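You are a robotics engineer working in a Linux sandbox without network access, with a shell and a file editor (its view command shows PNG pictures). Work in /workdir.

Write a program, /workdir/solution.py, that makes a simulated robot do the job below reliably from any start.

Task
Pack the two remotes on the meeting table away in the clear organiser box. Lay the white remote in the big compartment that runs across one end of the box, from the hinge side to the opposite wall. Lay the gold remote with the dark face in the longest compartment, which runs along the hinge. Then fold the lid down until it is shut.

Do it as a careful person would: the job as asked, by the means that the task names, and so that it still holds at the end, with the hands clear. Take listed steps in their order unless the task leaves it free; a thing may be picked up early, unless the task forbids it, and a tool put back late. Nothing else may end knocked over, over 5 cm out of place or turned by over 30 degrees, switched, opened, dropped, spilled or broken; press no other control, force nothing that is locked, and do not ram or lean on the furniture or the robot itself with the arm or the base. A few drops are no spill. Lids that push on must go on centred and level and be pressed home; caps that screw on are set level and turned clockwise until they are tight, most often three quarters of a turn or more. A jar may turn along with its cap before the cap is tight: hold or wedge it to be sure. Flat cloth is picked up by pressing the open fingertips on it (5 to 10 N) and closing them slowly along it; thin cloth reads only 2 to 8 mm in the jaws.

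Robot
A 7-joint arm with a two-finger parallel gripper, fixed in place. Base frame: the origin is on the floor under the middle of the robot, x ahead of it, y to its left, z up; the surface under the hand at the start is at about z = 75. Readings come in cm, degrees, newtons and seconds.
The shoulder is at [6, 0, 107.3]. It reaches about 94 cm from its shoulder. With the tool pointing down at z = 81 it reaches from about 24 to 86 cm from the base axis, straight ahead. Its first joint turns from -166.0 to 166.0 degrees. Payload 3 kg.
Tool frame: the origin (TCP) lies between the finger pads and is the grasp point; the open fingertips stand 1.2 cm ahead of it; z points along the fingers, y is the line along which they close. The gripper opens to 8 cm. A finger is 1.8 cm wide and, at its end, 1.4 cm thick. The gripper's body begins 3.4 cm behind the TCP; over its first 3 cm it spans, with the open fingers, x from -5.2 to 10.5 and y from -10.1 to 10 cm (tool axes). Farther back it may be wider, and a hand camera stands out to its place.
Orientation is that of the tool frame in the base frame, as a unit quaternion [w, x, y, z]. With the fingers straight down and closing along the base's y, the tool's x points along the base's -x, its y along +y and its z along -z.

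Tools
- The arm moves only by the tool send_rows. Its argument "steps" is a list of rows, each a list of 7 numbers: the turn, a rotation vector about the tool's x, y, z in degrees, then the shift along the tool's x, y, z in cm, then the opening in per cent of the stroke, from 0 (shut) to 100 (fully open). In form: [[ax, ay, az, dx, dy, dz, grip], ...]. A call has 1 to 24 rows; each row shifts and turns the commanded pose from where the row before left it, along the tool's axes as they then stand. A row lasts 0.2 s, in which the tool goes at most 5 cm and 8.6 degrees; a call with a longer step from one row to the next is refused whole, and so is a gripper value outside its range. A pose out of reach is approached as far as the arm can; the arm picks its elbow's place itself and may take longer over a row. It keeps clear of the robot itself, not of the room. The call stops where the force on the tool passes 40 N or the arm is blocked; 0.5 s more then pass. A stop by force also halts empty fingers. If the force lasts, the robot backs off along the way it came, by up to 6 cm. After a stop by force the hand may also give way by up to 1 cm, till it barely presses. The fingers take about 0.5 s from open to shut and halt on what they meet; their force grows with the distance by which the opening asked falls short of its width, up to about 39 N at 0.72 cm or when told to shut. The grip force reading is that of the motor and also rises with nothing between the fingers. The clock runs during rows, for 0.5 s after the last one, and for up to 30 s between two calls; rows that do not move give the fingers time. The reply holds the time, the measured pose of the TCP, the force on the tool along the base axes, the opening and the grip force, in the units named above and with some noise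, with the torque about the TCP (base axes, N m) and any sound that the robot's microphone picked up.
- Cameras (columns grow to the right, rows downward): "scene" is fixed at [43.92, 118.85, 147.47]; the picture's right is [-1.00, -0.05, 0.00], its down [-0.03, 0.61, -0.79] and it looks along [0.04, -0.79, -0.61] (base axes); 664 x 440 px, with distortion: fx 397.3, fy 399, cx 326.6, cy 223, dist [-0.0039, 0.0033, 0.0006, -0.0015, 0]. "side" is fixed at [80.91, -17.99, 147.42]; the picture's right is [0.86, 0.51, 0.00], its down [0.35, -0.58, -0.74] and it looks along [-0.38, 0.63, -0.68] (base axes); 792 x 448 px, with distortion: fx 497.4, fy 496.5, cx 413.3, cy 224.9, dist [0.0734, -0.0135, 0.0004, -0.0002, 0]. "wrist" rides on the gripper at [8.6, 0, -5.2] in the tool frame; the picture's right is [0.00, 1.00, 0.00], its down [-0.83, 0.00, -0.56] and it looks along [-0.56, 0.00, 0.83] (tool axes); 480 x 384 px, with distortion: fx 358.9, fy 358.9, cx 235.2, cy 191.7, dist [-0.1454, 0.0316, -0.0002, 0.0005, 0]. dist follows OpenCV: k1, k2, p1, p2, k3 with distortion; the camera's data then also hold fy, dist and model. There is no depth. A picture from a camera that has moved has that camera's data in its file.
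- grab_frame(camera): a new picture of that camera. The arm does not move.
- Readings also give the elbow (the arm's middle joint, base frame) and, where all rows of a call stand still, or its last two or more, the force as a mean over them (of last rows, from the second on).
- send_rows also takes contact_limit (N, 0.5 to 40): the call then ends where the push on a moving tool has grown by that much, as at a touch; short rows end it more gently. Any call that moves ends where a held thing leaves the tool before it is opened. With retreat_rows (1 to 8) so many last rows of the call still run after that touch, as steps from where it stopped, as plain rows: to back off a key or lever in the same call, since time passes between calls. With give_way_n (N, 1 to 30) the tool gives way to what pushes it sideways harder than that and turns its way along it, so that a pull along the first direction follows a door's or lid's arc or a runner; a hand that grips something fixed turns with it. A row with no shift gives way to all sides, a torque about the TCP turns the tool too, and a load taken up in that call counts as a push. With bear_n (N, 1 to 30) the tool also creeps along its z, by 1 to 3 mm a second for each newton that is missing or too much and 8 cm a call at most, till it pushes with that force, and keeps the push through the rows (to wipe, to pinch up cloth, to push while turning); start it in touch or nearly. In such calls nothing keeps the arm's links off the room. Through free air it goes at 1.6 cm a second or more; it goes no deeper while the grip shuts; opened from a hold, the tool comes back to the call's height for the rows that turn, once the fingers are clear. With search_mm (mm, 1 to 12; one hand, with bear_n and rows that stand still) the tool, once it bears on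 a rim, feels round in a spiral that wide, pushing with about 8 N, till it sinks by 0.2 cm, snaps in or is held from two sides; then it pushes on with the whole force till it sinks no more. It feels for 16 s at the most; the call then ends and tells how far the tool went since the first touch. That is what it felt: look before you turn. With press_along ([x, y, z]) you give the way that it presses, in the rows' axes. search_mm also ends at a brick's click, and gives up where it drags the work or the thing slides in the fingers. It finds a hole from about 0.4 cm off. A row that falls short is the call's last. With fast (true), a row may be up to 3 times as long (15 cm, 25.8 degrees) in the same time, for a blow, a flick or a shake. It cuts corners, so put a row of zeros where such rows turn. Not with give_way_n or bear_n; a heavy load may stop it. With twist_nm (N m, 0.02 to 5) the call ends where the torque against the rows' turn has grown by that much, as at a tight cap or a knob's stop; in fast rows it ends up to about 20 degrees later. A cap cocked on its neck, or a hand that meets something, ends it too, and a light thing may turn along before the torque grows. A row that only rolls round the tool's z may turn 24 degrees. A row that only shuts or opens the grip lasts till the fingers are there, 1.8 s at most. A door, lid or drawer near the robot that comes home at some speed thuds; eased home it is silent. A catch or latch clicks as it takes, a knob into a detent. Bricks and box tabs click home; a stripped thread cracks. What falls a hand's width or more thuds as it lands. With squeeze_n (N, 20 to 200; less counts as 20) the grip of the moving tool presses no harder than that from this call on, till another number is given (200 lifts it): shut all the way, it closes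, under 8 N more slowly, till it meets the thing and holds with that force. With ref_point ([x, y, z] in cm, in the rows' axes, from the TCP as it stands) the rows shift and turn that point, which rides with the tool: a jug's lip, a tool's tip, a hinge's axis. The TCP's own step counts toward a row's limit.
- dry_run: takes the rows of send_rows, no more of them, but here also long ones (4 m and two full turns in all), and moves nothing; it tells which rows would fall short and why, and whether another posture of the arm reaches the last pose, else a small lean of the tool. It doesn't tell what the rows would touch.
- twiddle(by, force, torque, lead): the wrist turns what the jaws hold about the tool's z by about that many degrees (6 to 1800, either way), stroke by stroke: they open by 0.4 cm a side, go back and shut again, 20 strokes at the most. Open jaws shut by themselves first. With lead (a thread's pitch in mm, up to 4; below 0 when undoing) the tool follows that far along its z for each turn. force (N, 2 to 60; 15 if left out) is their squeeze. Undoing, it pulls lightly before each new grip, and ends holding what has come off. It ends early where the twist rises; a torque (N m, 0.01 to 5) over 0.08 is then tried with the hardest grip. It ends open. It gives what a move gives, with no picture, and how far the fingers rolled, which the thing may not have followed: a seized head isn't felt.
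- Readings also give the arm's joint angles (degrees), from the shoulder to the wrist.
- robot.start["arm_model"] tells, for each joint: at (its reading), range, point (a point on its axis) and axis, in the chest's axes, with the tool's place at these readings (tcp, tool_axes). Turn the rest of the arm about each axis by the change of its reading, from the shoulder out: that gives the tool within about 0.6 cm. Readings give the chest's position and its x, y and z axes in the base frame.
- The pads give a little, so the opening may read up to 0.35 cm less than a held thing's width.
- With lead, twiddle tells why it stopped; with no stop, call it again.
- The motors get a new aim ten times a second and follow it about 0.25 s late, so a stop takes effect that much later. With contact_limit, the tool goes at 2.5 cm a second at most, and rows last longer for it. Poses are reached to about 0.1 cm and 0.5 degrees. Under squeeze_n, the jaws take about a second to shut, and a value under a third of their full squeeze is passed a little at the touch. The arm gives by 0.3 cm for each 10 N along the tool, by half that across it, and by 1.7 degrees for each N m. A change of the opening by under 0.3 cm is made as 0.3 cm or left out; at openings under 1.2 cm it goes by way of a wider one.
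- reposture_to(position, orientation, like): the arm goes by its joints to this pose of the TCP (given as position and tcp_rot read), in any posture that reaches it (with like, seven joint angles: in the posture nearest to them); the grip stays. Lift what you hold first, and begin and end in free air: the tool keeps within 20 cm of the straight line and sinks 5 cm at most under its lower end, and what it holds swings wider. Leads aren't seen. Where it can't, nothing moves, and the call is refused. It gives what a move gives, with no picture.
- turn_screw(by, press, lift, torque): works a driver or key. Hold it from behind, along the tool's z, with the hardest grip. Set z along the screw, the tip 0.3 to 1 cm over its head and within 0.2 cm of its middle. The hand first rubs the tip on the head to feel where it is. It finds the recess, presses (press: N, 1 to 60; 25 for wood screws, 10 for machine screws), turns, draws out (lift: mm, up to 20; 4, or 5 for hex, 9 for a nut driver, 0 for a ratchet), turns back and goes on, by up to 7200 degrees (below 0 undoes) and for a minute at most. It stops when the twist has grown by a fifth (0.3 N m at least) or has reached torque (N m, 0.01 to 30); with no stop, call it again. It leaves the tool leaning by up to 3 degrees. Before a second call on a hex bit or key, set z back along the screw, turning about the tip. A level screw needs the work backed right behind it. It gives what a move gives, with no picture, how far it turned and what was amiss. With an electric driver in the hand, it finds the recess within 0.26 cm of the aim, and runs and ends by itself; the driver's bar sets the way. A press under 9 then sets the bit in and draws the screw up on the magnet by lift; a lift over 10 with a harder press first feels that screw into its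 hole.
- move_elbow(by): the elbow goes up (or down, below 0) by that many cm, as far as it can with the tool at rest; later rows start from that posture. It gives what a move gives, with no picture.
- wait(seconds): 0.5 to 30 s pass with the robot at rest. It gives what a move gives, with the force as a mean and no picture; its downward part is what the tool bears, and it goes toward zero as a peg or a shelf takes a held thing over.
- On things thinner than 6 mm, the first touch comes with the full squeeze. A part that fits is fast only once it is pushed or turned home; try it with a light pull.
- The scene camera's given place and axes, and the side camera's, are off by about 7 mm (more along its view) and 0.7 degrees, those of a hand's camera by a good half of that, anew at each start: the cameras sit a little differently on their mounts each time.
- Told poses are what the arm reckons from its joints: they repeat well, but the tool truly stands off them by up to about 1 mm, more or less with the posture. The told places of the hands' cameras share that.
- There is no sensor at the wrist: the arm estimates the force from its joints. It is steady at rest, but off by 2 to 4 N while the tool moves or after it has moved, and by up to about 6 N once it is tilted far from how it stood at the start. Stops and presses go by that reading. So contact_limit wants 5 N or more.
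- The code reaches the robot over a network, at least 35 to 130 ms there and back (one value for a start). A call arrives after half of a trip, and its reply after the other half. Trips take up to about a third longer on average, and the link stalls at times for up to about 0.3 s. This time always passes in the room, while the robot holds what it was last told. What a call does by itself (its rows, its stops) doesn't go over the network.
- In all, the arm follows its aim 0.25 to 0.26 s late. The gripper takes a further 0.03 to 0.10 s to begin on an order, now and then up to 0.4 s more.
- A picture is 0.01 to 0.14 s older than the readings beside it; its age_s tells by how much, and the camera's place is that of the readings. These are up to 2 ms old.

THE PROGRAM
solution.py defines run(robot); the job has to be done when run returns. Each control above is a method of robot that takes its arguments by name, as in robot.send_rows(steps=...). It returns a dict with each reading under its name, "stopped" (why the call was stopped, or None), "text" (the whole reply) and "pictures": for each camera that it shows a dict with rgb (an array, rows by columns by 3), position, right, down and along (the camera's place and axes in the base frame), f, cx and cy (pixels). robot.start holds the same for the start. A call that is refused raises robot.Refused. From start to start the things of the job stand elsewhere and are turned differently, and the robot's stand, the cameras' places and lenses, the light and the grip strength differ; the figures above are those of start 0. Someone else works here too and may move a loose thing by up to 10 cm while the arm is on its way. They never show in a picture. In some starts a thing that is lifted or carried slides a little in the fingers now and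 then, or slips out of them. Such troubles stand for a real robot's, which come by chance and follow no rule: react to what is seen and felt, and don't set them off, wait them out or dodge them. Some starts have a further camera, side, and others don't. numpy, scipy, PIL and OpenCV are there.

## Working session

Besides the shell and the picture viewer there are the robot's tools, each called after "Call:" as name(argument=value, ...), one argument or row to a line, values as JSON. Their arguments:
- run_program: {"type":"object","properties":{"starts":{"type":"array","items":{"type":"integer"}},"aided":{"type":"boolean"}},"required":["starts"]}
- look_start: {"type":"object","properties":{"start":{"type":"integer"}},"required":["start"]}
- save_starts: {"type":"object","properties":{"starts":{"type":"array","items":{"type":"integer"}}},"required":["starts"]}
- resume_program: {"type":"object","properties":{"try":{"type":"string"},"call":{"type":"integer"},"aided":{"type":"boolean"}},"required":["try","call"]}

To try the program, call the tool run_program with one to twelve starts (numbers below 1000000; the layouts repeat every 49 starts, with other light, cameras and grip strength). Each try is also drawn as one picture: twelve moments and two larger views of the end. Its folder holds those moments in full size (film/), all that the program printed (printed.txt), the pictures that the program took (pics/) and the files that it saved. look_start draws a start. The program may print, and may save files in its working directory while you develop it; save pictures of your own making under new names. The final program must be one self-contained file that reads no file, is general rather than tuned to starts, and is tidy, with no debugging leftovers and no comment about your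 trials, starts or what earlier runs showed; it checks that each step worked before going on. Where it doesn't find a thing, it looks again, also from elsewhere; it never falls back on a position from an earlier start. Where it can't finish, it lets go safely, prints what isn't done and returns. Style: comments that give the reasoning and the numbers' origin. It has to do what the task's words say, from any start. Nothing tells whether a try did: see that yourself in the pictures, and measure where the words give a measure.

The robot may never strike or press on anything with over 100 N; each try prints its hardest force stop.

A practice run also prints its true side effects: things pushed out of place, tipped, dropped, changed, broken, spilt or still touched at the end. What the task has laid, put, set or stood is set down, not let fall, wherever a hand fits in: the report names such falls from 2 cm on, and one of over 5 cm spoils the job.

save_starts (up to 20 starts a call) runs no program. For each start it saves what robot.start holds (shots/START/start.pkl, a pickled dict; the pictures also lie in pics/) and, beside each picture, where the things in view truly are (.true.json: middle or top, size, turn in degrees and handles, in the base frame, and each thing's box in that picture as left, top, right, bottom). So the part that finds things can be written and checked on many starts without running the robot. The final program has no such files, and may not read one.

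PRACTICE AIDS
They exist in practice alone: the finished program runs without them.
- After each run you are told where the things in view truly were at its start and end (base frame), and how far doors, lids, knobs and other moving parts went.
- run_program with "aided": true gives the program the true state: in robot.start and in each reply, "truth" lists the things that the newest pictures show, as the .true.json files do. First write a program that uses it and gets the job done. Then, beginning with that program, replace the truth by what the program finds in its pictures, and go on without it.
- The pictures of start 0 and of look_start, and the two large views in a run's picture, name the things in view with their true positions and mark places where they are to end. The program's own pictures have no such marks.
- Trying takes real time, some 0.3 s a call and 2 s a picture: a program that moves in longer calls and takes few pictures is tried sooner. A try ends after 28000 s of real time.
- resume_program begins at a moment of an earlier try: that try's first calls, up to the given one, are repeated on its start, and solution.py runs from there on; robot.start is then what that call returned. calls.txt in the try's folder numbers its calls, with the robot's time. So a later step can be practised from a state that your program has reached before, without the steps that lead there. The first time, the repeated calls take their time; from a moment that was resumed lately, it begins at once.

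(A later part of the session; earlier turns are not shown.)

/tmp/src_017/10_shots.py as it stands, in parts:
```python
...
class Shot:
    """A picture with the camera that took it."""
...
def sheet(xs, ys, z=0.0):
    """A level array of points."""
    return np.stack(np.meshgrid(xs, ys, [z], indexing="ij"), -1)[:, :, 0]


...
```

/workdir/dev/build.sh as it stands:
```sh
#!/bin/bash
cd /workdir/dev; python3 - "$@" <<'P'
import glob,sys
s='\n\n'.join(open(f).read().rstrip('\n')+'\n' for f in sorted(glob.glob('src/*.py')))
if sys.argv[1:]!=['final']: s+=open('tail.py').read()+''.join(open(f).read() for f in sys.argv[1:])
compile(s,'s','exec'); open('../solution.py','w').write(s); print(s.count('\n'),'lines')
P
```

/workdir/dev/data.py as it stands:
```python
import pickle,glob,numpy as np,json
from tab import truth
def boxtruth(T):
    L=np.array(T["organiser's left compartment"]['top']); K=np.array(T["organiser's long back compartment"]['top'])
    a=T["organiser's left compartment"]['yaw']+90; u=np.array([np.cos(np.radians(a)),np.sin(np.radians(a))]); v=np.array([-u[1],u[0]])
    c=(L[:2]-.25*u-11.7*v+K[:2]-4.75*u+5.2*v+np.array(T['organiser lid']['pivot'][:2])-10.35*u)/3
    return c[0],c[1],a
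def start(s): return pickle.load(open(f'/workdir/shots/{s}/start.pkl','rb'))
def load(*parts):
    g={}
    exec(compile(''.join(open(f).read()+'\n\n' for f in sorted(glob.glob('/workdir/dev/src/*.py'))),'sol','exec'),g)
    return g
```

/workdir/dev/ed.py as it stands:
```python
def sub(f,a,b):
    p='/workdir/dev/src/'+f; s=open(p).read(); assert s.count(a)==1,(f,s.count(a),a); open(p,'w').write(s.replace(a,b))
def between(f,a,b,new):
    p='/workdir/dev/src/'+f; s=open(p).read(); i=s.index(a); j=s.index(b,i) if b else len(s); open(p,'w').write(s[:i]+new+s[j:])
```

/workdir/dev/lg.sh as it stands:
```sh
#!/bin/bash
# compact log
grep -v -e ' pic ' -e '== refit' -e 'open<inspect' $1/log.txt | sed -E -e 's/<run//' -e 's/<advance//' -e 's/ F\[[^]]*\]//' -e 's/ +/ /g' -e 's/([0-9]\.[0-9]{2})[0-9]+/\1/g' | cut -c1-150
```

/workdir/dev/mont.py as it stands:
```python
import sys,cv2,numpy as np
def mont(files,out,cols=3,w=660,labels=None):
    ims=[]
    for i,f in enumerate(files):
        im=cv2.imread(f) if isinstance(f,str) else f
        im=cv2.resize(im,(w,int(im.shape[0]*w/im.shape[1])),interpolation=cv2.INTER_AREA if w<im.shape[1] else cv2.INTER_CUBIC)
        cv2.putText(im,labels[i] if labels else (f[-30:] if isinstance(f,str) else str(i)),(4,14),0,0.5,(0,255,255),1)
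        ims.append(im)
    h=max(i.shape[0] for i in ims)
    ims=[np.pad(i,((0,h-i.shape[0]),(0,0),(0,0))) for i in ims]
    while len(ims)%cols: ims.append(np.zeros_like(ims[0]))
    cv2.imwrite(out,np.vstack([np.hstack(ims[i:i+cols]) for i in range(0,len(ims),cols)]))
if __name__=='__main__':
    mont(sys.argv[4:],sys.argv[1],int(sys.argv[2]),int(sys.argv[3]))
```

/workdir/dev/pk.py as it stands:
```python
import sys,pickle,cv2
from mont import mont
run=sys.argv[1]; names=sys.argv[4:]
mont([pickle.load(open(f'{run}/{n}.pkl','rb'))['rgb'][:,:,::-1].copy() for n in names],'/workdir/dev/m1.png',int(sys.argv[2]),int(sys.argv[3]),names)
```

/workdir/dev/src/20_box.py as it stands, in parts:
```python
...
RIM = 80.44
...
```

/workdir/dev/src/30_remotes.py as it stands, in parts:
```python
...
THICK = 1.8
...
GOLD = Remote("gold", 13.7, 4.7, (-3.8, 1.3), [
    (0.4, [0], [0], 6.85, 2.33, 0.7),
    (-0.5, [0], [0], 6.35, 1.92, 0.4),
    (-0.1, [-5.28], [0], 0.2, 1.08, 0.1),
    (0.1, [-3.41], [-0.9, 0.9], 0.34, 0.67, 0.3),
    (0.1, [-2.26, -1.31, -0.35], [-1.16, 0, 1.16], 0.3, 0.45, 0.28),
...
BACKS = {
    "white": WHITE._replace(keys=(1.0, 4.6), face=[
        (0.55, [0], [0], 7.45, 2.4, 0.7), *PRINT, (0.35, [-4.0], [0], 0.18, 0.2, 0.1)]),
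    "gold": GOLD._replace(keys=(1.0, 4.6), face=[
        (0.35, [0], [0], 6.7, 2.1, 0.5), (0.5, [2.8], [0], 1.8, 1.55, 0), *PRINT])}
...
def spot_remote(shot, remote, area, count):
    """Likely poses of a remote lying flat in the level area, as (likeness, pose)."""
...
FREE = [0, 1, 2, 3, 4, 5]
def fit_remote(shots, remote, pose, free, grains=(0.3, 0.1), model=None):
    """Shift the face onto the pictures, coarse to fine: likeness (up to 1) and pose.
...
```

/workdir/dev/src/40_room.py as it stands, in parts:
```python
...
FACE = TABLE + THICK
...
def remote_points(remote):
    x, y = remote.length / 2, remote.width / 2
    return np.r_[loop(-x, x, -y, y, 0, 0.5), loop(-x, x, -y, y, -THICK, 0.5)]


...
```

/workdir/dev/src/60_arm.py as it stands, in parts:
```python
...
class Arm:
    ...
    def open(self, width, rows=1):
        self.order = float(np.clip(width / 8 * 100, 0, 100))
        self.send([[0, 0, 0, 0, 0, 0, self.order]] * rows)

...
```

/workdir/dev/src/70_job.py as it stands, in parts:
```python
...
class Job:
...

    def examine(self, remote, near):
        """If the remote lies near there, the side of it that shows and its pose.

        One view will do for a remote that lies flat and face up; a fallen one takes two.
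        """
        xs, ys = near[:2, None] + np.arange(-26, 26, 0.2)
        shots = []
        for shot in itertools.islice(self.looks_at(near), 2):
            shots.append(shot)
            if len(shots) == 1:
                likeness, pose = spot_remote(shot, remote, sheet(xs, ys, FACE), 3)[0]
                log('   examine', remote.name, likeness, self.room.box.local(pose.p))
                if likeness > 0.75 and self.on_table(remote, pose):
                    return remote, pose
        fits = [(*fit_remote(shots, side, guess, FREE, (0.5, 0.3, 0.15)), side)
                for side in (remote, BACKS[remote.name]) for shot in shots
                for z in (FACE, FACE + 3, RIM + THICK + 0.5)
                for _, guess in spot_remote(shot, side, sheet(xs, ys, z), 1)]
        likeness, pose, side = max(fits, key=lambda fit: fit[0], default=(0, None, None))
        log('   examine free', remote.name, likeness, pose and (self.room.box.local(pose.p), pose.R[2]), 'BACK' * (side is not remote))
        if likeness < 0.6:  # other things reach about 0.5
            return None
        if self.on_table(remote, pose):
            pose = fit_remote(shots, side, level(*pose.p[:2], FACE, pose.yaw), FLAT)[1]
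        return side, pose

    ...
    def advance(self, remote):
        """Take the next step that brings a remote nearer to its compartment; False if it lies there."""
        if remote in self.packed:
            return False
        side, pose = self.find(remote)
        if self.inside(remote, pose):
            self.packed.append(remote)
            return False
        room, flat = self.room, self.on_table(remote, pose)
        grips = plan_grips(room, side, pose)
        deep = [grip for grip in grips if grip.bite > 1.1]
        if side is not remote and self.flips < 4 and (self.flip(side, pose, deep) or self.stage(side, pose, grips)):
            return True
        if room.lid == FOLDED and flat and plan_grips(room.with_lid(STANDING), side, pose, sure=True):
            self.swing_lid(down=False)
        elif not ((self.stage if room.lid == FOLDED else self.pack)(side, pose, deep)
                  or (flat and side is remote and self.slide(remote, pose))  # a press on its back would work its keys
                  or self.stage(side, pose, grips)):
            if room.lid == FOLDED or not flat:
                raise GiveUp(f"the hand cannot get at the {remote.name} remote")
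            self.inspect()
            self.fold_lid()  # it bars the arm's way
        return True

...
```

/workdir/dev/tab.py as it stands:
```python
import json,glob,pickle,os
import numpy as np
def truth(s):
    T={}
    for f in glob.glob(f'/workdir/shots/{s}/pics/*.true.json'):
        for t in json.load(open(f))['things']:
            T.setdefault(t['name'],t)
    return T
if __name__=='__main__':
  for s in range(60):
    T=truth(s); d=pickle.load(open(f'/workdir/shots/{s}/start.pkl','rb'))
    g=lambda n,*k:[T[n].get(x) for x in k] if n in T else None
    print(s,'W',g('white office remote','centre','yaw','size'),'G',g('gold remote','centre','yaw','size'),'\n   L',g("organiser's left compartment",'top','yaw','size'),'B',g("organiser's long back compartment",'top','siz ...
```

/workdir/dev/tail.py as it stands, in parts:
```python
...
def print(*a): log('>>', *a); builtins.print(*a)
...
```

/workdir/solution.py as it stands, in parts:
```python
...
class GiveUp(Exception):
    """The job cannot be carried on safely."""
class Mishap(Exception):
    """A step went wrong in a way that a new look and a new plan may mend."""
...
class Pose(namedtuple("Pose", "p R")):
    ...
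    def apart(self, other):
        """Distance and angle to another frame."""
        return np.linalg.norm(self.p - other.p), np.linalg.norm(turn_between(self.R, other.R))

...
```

Call:
resume_program(
  try="044_start128",
  call=125,
  aided=true,
)

```text
start 128: the program ran to its end; ended at 285 s after 20 calls; force stops 0; side effects: none; picture: runs/048_start128/film.png
truly, at the start (base frame, cm): white office remote middle [44.2, 61.8, 75.9], turned -2.0 degrees; organiser's left compartment top [58.7, 42.7, 75.2], turned -90.0 degrees; gold remote middle [38.0, 36.8, 75.9], turned 117.0 degrees; organiser's long back compartment top [63.2, 25.8, 75.2], turned -90.0 degrees; organiser lid middle [69.1, 31.0, 90.4], turned to 86.0 degrees (shut 0.0, open 191.0); organiser latch middle [67.0, 31.0, 101.0], turned to 26.0 degrees (shut 0.0, open 80.0)
truly, at the end (base frame, cm): white office remote middle [58.8, 42.4, 76.1], turned -89.0 degrees; organiser's left compartment top [58.8, 42.7, 75.2], turned -90.0 degrees; gold remote middle [56.6, 22.9, 81.2], turned -2.0 degrees; organiser's long back compartment top [63.2, 25.8, 75.2], turned -90.0 degrees; organiser lid middle [69.1, 31.0, 90.4], turned to 86.1 degrees (shut 0.0, open 191.0); organiser latch middle [67.1, 31.0, 101.0], turned to 26.0 degrees (shut 0.0, open 80.0); mode key middle [55.5, 23.8, 82.2], slid to -0.0 (shut 0.0, open 0.1); fan key middle [56.6, 23.7, 82.2], slid to -0.0 (shut 0.0, open 0.1); power key middle [57.8, 23.7, 82.2], slid to -0.0 (shut 0.0, open 0.1); minus key middle [55.6, 19.6, 82.2], slid to -0.0 (shut 0.0, open 0.1); plus key middle [57.4, 19.5, 82.2], slid to -0.0 (shut 0.0, open 0.1); lock key middle [54.8, 41.1, 77.1], slid to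 -0.0 (shut 0.0, open 0.1); clean key middle [54.8, 42.4, 77.1], slid to -0.0 (shut 0.0, open 0.1); light key middle [55.9, 41.1, 77.1], slid to -0.0 (shut 0.0, open 0.1); timer key middle [54.8, 43.6, 77.1], slid to -0.0 (shut 0.0, open 0.1); quiet key middle [55.9, 42.4, 77.1], slid to -0.0 (shut 0.0, open 0.1)
truly, parts that move: organiser lid turns from 0 (shut) to 191 (open) degrees: 86 at the start, 86 to 86.1 on the way, 86.1 at the end; organiser latch turns from 0 (shut) to 80 (open) degrees: 26 at the start, 26 to 26 on the way, 26 at the end; mode key slides from 0 (shut) to 1 (open) mm: -0 at the start, -0 to -0 on the way, -0 at the end; swing key slides from 0 (shut) to 1 (open) mm: -0 at the start, -0 to -0 on the way, -0 at the end; eco key slides from 0 (shut) to 1 (open) mm: -0 at the start, -0 to -0 on the way, -0 at the end; timer key slides from 0 (shut) to 1 (open) mm: -0 at the start, -0 to -0 on the way, -0 at the end; fan key slides from 0 (shut) to 1 (open) mm: -0 at the start, -0 to -0 on the way, -0 at the end; sleep key slides from 0 (shut) to 1 (open) mm: -0 at the start, -0 to -0 on the way, -0 at the end
Giving up: the hand cannot get at the gold remote
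Not done: the gold remote is not in its compartment; the lid is not shut
```

```bash
cd /workdir/dev; python3 - <<'P'
from ed import *
f='70_job.py'
sub(f,'''        likeness, pose, side = max(fits, key=lambda fit: fit[0], default=(0, None, None))
''','''        for other in self.packed:  # it might pass for this one's plain back
            fits = [fit for fit in fits if fit[2] is remote or fit[1].apart(self.room.remotes[other.name])[0] > 8]
        likeness, pose, side = max(fits, key=lambda fit: fit[0], default=(0, None, None))
''')
sub(f,'''raise GiveUp(f"the hand cannot get at the {remote.name} remote")''','''raise Mishap(f"the hand cannot get at the {remote.name} remote")''')
P
./build.sh; grep -n "plain back" ../solution.py
```

```text
1689 lines
1284:        for other in self.packed:  # it might pass for this one's plain back
```

Call:
resume_program(
  try="044_start128",
  call=125,
  aided=true,
)

```text
start 128: the program ran to its end; ended at 496 s after 87 calls; force stops 0; side effects: gold remote was let fall 2 cm into its place; picture: runs/049_start128/film.png
truly, at the start (base frame, cm): white office remote middle [44.2, 61.8, 75.9], turned -2.0 degrees; organiser's left compartment top [58.7, 42.7, 75.2], turned -90.0 degrees; gold remote middle [38.0, 36.8, 75.9], turned 117.0 degrees; organiser's long back compartment top [63.2, 25.8, 75.2], turned -90.0 degrees; organiser lid middle [69.1, 31.0, 90.4], turned to 86.0 degrees (shut 0.0, open 191.0); organiser latch middle [67.0, 31.0, 101.0], turned to 26.0 degrees (shut 0.0, open 80.0)
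truly, at the end (base frame, cm): white office remote middle [58.8, 42.4, 76.1], turned -89.0 degrees; organiser's left compartment top [58.8, 42.7, 75.2], turned -90.0 degrees; gold remote middle [62.9, 21.8, 76.1], turned 7.0 degrees; organiser's long back compartment top [63.2, 25.8, 75.2], turned -90.0 degrees; organiser lid middle [58.7, 31.0, 81.3], turned to -0.0 degrees (shut 0.0, open 191.0); organiser latch middle [48.0, 31.0, 80.0], turned to 26.0 degrees (shut 0.0, open 80.0); organiser box middle [58.5, 31.0, 77.7], turned -90.0 degrees; mode key middle [61.6, 22.5, 77.1], slid to -0.0 (shut 0.0, open 0.1); swing key middle [61.7, 21.3, 77.1], slid to -0.0 (shut 0.0, open 0.1); eco key middle [61.9, 20.4, 77.1], slid to -0.0 (shut 0.0, open 0.1); fan key middle [62.7, 22.6, 77.1], slid to -0.0 (shut 0.0, open 0.1); timer key middle [62.0, 19.5, 77.1], slid to -0.0 (shut 0.0, open 0.1); sleep key middle [62.9, 21.5, 77.1], slid to -0.0 (shut 0.0, open 0.1); quiet key middle [63.0, 20.6, 77.1], slid to -0.0 (shut 0.0, open 0.1); minus key middle [62.4, 18.4, 77.1], slid to -0.0 (shut 0.0, open 0.1); clean key middle [63.1, 19.6, 77.1], slid to -0.0 (shut 0.0, open 0.1)
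truly, parts that move: organiser lid turns from 0 (shut) to 191 (open) degrees: 86 at the start, -0 to 86.1 on the way, -0 at the end; organiser latch turns from 0 (shut) to 80 (open) degrees: 26 at the start, 26 to 26 on the way, 26 at the end; mode key slides from 0 (shut) to 1 (open) mm: -0 at the start, -0 to -0 on the way, -0 at the end; swing key slides from 0 (shut) to 1 (open) mm: -0 at the start, -0 to -0 on the way, -0 at the end; eco key slides from 0 (shut) to 1 (open) mm: -0 at the start, -0 to -0 on the way, -0 at the end; timer key slides from 0 (shut) to 1 (open) mm: -0 at the start, -0 to -0 on the way, -0 at the end; fan key slides from 0 (shut) to 1 (open) mm: -0 at the start, -0 to -0 on the way, -0 at the end; sleep key slides from 0 (shut) to 1 (open) mm: -0 at the start, -0 to -0 on the way, -0 at the end
```

```bash
cd /workdir/dev; ./lg.sh ../runs/049_start128 | sed -n '14,200p' | cut -c1-130
```

```text
 in place gold 0.47 [ 1.08 -8.62 77. ]
#16 t279.9 looks_at<examine<find n5 p[33.4, 34.62, 107.0] w8.01 q[24, -20, 26, 138, 10, 60, -8] 
 examine gold 0.33 [ 3.39 -3.34 76.8 ]
#19 t284.5 looks_at<examine<find n14 p[43.2, 34.27, 107.02] w8.01 q[28, -7, 15, 126, 2, 61, -85] 
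 examine free gold 0.53 (array([-26.3 , 18.58, 75.56]), array([ 0.02, -0.16, 0.99])) BACK
#22 t309.8 looks_at<examine<find n14 p[34.74, 58.68, 107.0] w8.01 q[44, 20, 23, 94, -8, 68, 5] 
 examine gold 0.23 [-3.97 16.04 76.8 ]
#25 t314.6 looks_at<examine<find n14 p[44.29, 60.52, 106.99] w8.01 q[36, 35, 30, 73, -17, 77, -73] 
 examine free gold 0.57 (array([-25.97, 30.7 , 75.31]), array([ 0.01, -0.05, 1. ])) BACK
#28 t339.0 looks_at<examine<find n22 p[31.79, 14.4, 106.89] w8.01 q[11, -50, 16, 160, 14, 69, -16] 
#29 t339.8 looks_at<examine<find n1 p[31.44, 12.31, 107.02] w8.01 q[9, -53, 16, 161, 13, 71, -12] 
 examine gold 0.36 [ 3.79 -6.52 76.8 ]
#32 t344.8 looks_at<examine<find n15 p[40.0, 7.9, 107.06] w8.01 q[21, -36, -7, 153, -4, 64, -84] 
 examine free gold 0.55 (array([-46.05, -16.37, 71.8 ]), array([0.02, 0.14, 0.99])) BACK
#35 t369.5 looks_at<examine<find n15 p[52.14, 36.04, 107.18] w8.01 q[25, 6, 14, 110, -2, 63, 2] 
 examine gold 0.38 [-6.33 8.73 76.8 ]
#38 t374.2 looks_at<examine<find n14 p[61.52, 33.55, 106.9] w8.01 q[16, 18, 17, 95, -6, 68, -79] 
 examine free gold 0.90 (array([-1.75, -7.81, 82.46]), array([-0.01, 0.08, 1. ])) 
 laying height 3.85
#42 t400.9 open<approach<take<pack n1 p[61.52, 33.54, 106.9] w6.71 q[16, 18, 17, 95, -6, 68, -78] 
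#44 t406.0 go<approach<take<pack n22 p[53.03, 24.69, 96.72] w6.71 q[18, 5, 9, 129, 9, 46, 36] 
#45 t408.9 go<approach<take<pack n12 p[54.36, 19.32, 91.36] w6.71 q[18, 10, 2, 132, 15, 41, 100] 
 close look 0.81 0.33 0.17
#47 t410.6 take<pack n5 p[56.23, 17.26, 85.33] w6.71 q[16, 18, 2, 130, 17, 34, 95] 
#48 t412.6 feel<take<pack n7 p[56.31, 17.21, 82.25] w6.71 q[16, 23, 2, 129, 18, 31, 94] 
#49 t414.0 open<take<pack n1 p[56.31, 17.21, 82.26] w4.68 q[16, 23, 2, 129, 18, 31, 94] 
 lid 86.1 box [58.5 31. ] 0 | [ 0.3 11.4 76.1] 1 0 | [-2. -8.1 81.2] 87 0
 grip -1.0 1.6 6.7 [5.69 0. 0.67] 
#51 t415.6 back_off<take<pack n5 p[56.23, 17.24, 88.83] w4.68 q[16, 14, 1, 130, 16, 38, 96] 
 lid 86.1 box [58.5 31. ] 0 | [ 0.3 11.4 76.1] 1 0 | [-2.1 -8.1 87.8] 87 0
 in hand 0.99 [0. 0. 0.] [-0. -0.07 0. ]
#54 t418.8 go<pack n9 p[58.7, 17.24, 89.4] w4.68 q[79, 26, -59, 142, -14, -3, 117] 
 lid 86.1 box [58.5 31. ] 0 | [ 0.3 11.4 76.1] 1 0 | [ 0.3 -8.8 86.4] 111 42
#55 t419.9 go<pack n3 p[61.66, 17.17, 89.23] w4.68 q[72, 28, -52, 137, -6, -1, 109] 
 lid 86.1 box [58.5 31. ] 0 | [ 0.3 11.4 76.1] 1 0 | [ 3.3 -8.9 86.2] 111 42
 in hand 0.97 [0. 0. 0.02] [0. 0.03 0. ]
#57 t423.2 feel<pack n13 p[62.11, 17.2, 82.9] w4.68 q[63, 38, -39, 134, 14, -8, 95] 
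 lid 86.1 box [58.5 31. ] 0 | [ 0.3 11.4 76.1] 1 0 | [ 3.8 -8.9 79.9] 111 42
#58 t424.4 open<let_go<pack n3 p[62.11, 17.2, 82.88] w5.17 q[63, 38, -39, 134, 14, -8, 95] 
 lid 86.1 box [58.5 31. ] 0 | [ 0.3 11.4 76.1] 1 0 | [ 4.4 -9.2 76.1] 97 0
#59 t425.9 back_off<let_go<pack n5 p[61.71, 17.28, 89.28] w5.17 q[75, 30, -52, 137, 10, -1, 96] 
#60 t428.3 reposture<untwist<inspect n8 p[61.59, 17.24, 115.05] w5.17 q[128, 25, -113, 127, 9, 35, 87] 
#61 t432.4 reposture_to reposture<reposture<untwist<inspect n0 p[48.93, 13.35, 114.99] w5.17 q[18, -20, 0, 128, 0, 72, -44] 
#63 t434.6 go<inspect n8 p[47.14, 24.76, 107.05] w5.17 q[19, -12, 12, 131, 3, 60, -2] 
 met 0.67 [58.44 30.92 0. ] 0.35
 label 0.18 [-0.46 -0. 3.61]
 lid seen 86.0
 in place white 0.89 [ 0.43 11.51 77. ]
 in place gold 0.61 [ 4.54 -8.99 77. ]
#67 t439.4 looks_at<examine<find n3 p[54.09, 19.44, 107.03] w7.98 q[14, -5, 8, 124, 1, 60, -1] 
 examine gold 0.46 [ 4.81 -10.6 76.8 ]
#70 t444.1 looks_at<examine<find n14 p[62.36, 14.56, 106.95] w7.98 q[10, 6, 4, 111, -1, 63, -82] 
 examine free gold 0.75 (array([ 4.34, -9.07, 77.24]), array([-0.02, 0.14, 0.99])) 
 hold 54 36.60 [ 30.47 21.56 0.27 79.94 -5.47 69.93 -58.15] [ 0. -0.17 -0.98]
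#72 t467.8 reposture<begin_swing<swing_lid<fold_lid n3 p[62.33, 14.45, 114.98] w7.98 q[10, 4, 4, 102, 0, 74, -82] 
#73 t469.3 reposture_to reposture<reposture<begin_swing<swing_lid<fold_lid n0 p[67.26, 34.64, 114.96] w7.98 q[29, 22, 2, 80, -6, 7
#75 t470.3 open<begin_swing<swing_lid<fold_lid n1 p[67.29, 34.6, 114.97] w5.17 q[29, 22, 2, 80, -6, 70, -58] 
#76 t471.5 begin_swing<swing_lid<fold_lid n3 p[67.37, 34.53, 106.43] w5.17 q[28, 23, 2, 90, -7, 58, -57] 
#77 t473.2 swing_lid<fold_lid n6 p[69.64, 34.55, 100.04] w5.17 q[28, 30, 2, 90, -9, 51, -56] 
#78 t478.2 swing_lid<fold_lid n22 p[55.17, 34.55, 96.0] w5.17 q[60, 12, -24, 128, -100, 25, 40] 
 lid 42.7 box [58.4 31. ] 0 | [ 0.4 11.4 76.1] 1 0 | [ 4.4 -9.2 76.1] 97 0
#79 t482.6 swing_lid<fold_lid n19 p[49.63, 34.51, 84.53] w5.17 q[62, 23, -18, 132, -114, 33, 64] 
 lid 4.8 box [58.5 31. ] 0 | [ 0.3 11.4 76.1] 1 0 | [ 4.3 -9.2 76.1] 97 0
#80 t487.5 swing_lid<fold_lid n22 p[46.85, 34.42, 82.96] w5.17 q[64, 23, -18, 134, -114, 35, 67] 
 lid -0.0 box [58.5 31. ] 0 | [ 0.3 11.4 76.1] 1 0 | [ 4.4 -9.2 76.1] 97 0
#81 t488.5 swing_lid<fold_lid n2 p[46.45, 34.48, 83.26] w5.17 q[65, 22, -18, 135, -114, 35, 67] 
#82 t490.7 reposture<untwist<inspect n8 p[46.46, 34.58, 115.12] w5.17 q[67, -19, -18, 138, -73, 44, 6] 
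#83 t493.1 reposture_to reposture<reposture<untwist<inspect n0 p[40.22, 29.23, 114.98] w5.17 q[41, -20, -1, 128, 0, 72, -44] 
#85 t495.4 go<inspect n8 p[47.18, 24.68, 106.99] w5.17 q[31, -11, 0, 131, 0, 60, -1] 
 met 0.56 [58.46 30.91 0. ] 0.26
 label 0.86 [ 0.02 -0. 0.06]
 lid seen 0.0
```

```bash
cd /workdir/dev; export OMP_NUM_THREADS=1 OPENBLAS_NUM_THREADS=1; for r in 034_start13 034_start23 035_start42; do echo $r; grep -n -B8 "BACK" ../runs/$r/log.txt | grep -e 'pic wrist' -e BACK -e '     lid' | cut -c1-130; done; cat t46.py | head -30
```

```text
034_start13
109-#84 pic wrist look<looks_at<examine<find<advance
112-#87 pic wrist look<looks_at<examine<find<advance
113:   examine free gold 0.5525216 (array([-21.62,  -5.67,  77.19]), array([ 0.  , -0.09,  1.  ])) BACK
147-#127 pic wrist look<looks_at<examine<find<advance
150-#130 pic wrist look<looks_at<examine<find<advance
151:   examine free gold 0.60005057 (array([-14.84, -14.67,  76.83]), array([ 0.06, -0.03,  1.  ])) BACK
034_start23
101-#75 pic wrist look<looks_at<examine<find<advance
104-#78 pic wrist look<looks_at<examine<find<advance
105:   examine free gold 0.3595646 (array([-42.77,  34.02,  75.8 ]), array([-0.07, -0.53,  0.84])) BACK
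110-#84 pic wrist look<looks_at<examine<find<advance
114-#88 pic wrist look<looks_at<examine<find<advance
117-#91 pic wrist look<looks_at<examine<find<advance
118:   examine free gold 0.5039121 (array([ 19.81, -31.5 ,  81.14]), array([0.36, 0.19, 0.91])) BACK
120-#94 pic wrist look<looks_at<examine<find<advance
123-#97 pic wrist look<looks_at<examine<find<advance
124:   examine free gold 0.5791429 (array([-20.86, -10.96,  76.81]), array([0.02, 0.06, 1.  ])) BACK
035_start42
93-#70 pic wrist look<looks_at<examine<find<advance
96-#73 pic wrist look<looks_at<examine<find<advance
97:   examine free gold 0.740294 (array([ 6.24, -2.63, 77.37]), array([-0.02, -0.07,  1.  ])) BACK
from data import *
g=load(); globals().update(g)
np.set_printoptions(precision=2,suppress=True,linewidth=200)
def tool(n):
    r=pickle.load(open(f'/workdir/runs/044_start128/p{n}_wrist.pkl','rb'))['reading']; w,x,y,z=r['tcp_rot']
    return Pose(np.array(r['position']),Rotation.from_quat([x,y,z,w]).as_matrix())
a,b=tool(133),tool(140)
box=level(58.42,31.0,0,0); room=Room(box,86)
print(heading(a),heading(b),b.R)
way=plan_route(room,a,b,6.7)
for w in way: print(box.local(w.p),heading(w))
for i,t in enumerate(fill([a]+way,4,6)):
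    H=t(HOUSING); gp=room.lid_gap(H); A=arm_points(stack([t]))[0]; ga=room.lid_gap(A)-5.5
    print(i+1,box.local(t.p),'%.0f'%heading(t),'%.2f'%gp.min(),HOUSING[gp.argmin()],box.local(H[gp.argmin()]),'arm %.2f'%ga.min(),ga.argmin())
```

```bash
cd /workdir/dev; export OMP_NUM_THREADS=1 OPENBLAS_NUM_THREADS=1; cat > t47.py <<'P'
from data import *
g=load(); globals().update(g)
np.set_printoptions(precision=2,suppress=True,linewidth=200)
def shot(r,n): return Shot(pickle.load(open(f'/workdir/runs/{r}/p{n:03d}_wrist.pkl','rb')))
import re
for r,ns in (('034_start13',(84,87)),('034_start13',(127,130)),('034_start23',(94,97)),('035_start42',(70,73)),('049_start128',(17,20)),('049_start128',(23,26)),('049_start128',(30,33))):
    shots=[shot(r,n) for n in ns]
    T=shots[-1].picture['truth']; c=np.array(T['gold remote']['centre'])
    e=shots[0].eye; near=e.p+e.R[:,2]*(FACE-e.p[2])/e.R[2,2]
    xs,ys=near[:2,None]+np.arange(-26,26,.2)
    side=BACKS['gold']
    fits=[fit_remote(shots,side,guess,FREE,(.5,.3,.15)) for s in shots for z in (FACE,FACE+3,RIM+THICK+.5) for _,guess in spot_remote(s,side,sheet(xs,ys,z),1)]
    l,p=max(fits,key=lambda f:f[0])
    print(r,ns,'%.2f'%l,p.p,p.R[2],'low %.2f'%p(remote_points(GOLD))[:,2].min(),'true',c,T['gold remote'].get('tilt'))
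P
python3 t47.py; python3 pk.py ../runs 4 400 034_start13/p084_wrist 034_start13/p087_wrist 034_start13/p127_wrist 034_start13/p130_wrist 034_start23/p094_wrist 034_start23/p097_wrist 049_start128/p023_wrist 049_start128/p026_wrist
```

```text
034_start13 (84, 87) 0.71 [37.32 20.89 77.32] [-0.02 -0.06  1.  ] low 75.25 true [37.6 20.8 76.1] 180
034_start13 (127, 130) 0.76 [43.79 11.69 77.08] [ 0.05 -0.01  1.  ] low 74.92 true [43.9 11.5 76.1] 180
034_start23 (94, 97) 0.64 [62.15 -2.17 76.71] [0.03 0.07 1.  ] low 74.56 true [62.  -1.9 76.1] 180
035_start42 (70, 73) 0.69 [46.79 59.76 77.22] [-0.02 -0.04  1.  ] low 75.18 true [46.6 59.8 76.3] 180
049_start128 (17, 20) 0.63 [55.5  40.99 80.95] [ 0.01 -0.12  0.99] low 78.81 true [56.6 22.9 81.2] 0
049_start128 (23, 26) 0.56 [32.41 62.96 75.38] [ 0.   -0.01  1.  ] low 73.53 true [56.6 22.9 81.2] 0
049_start128 (30, 33) 0.53 [20.45  8.39 82.74] [0.04 0.19 0.98] low 80.28 true [56.6 22.9 81.2] 0
```

View /workdir/dev/m1.png

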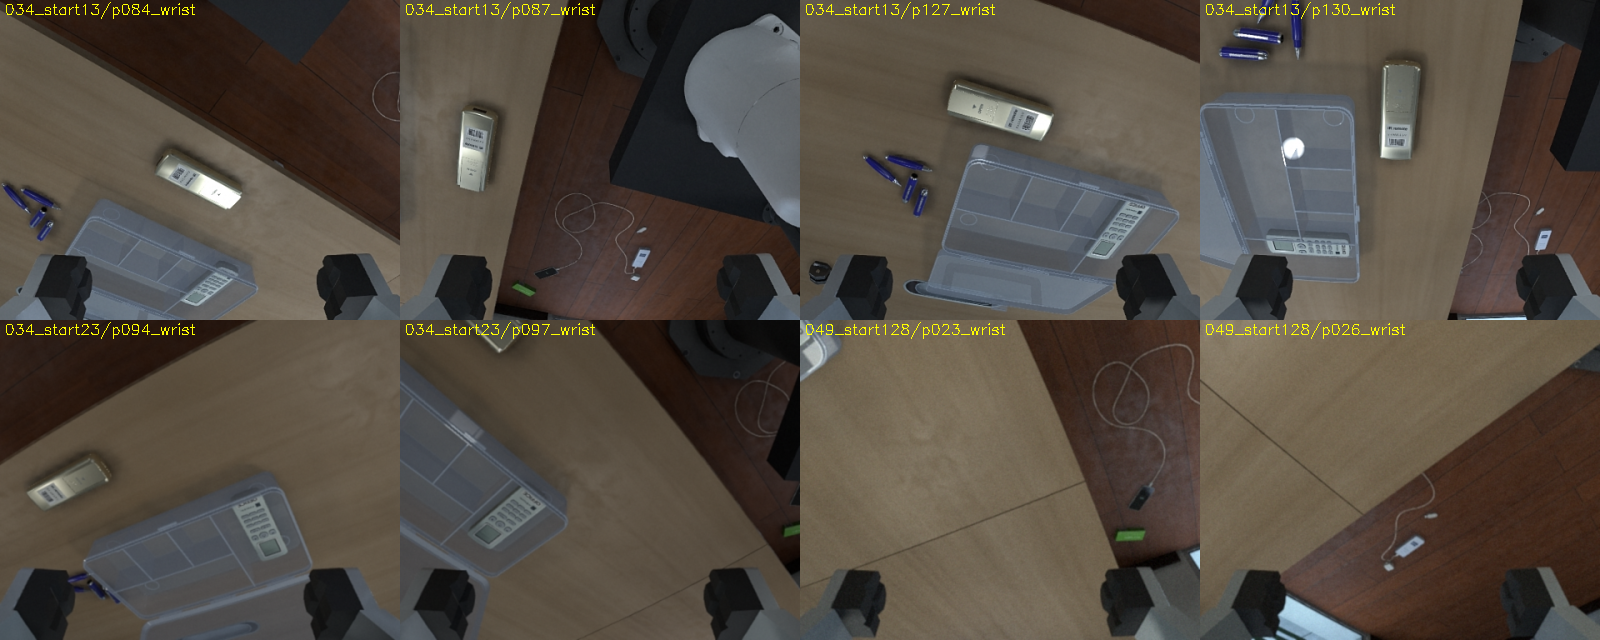

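```bash
cd /workdir/dev; python3 - <<'P'
from ed import *
f='70_job.py'
sub(f,'''    def examine(self, remote, near):''','''    def examine(self, remote, near, again=True):''')
sub(f,'''        if likeness < 0.6:  # other things reach about 0.5
            return None
''','''        if likeness < 0.6:  # other things reach about 0.55
            return None
        if np.linalg.norm((pose.p - near)[:2]) > 12 and again:  # it may have shown in one view only
            return self.examine(remote, pose.p, again=False)
''')
P
./build.sh
```

```text
1691 lines
```

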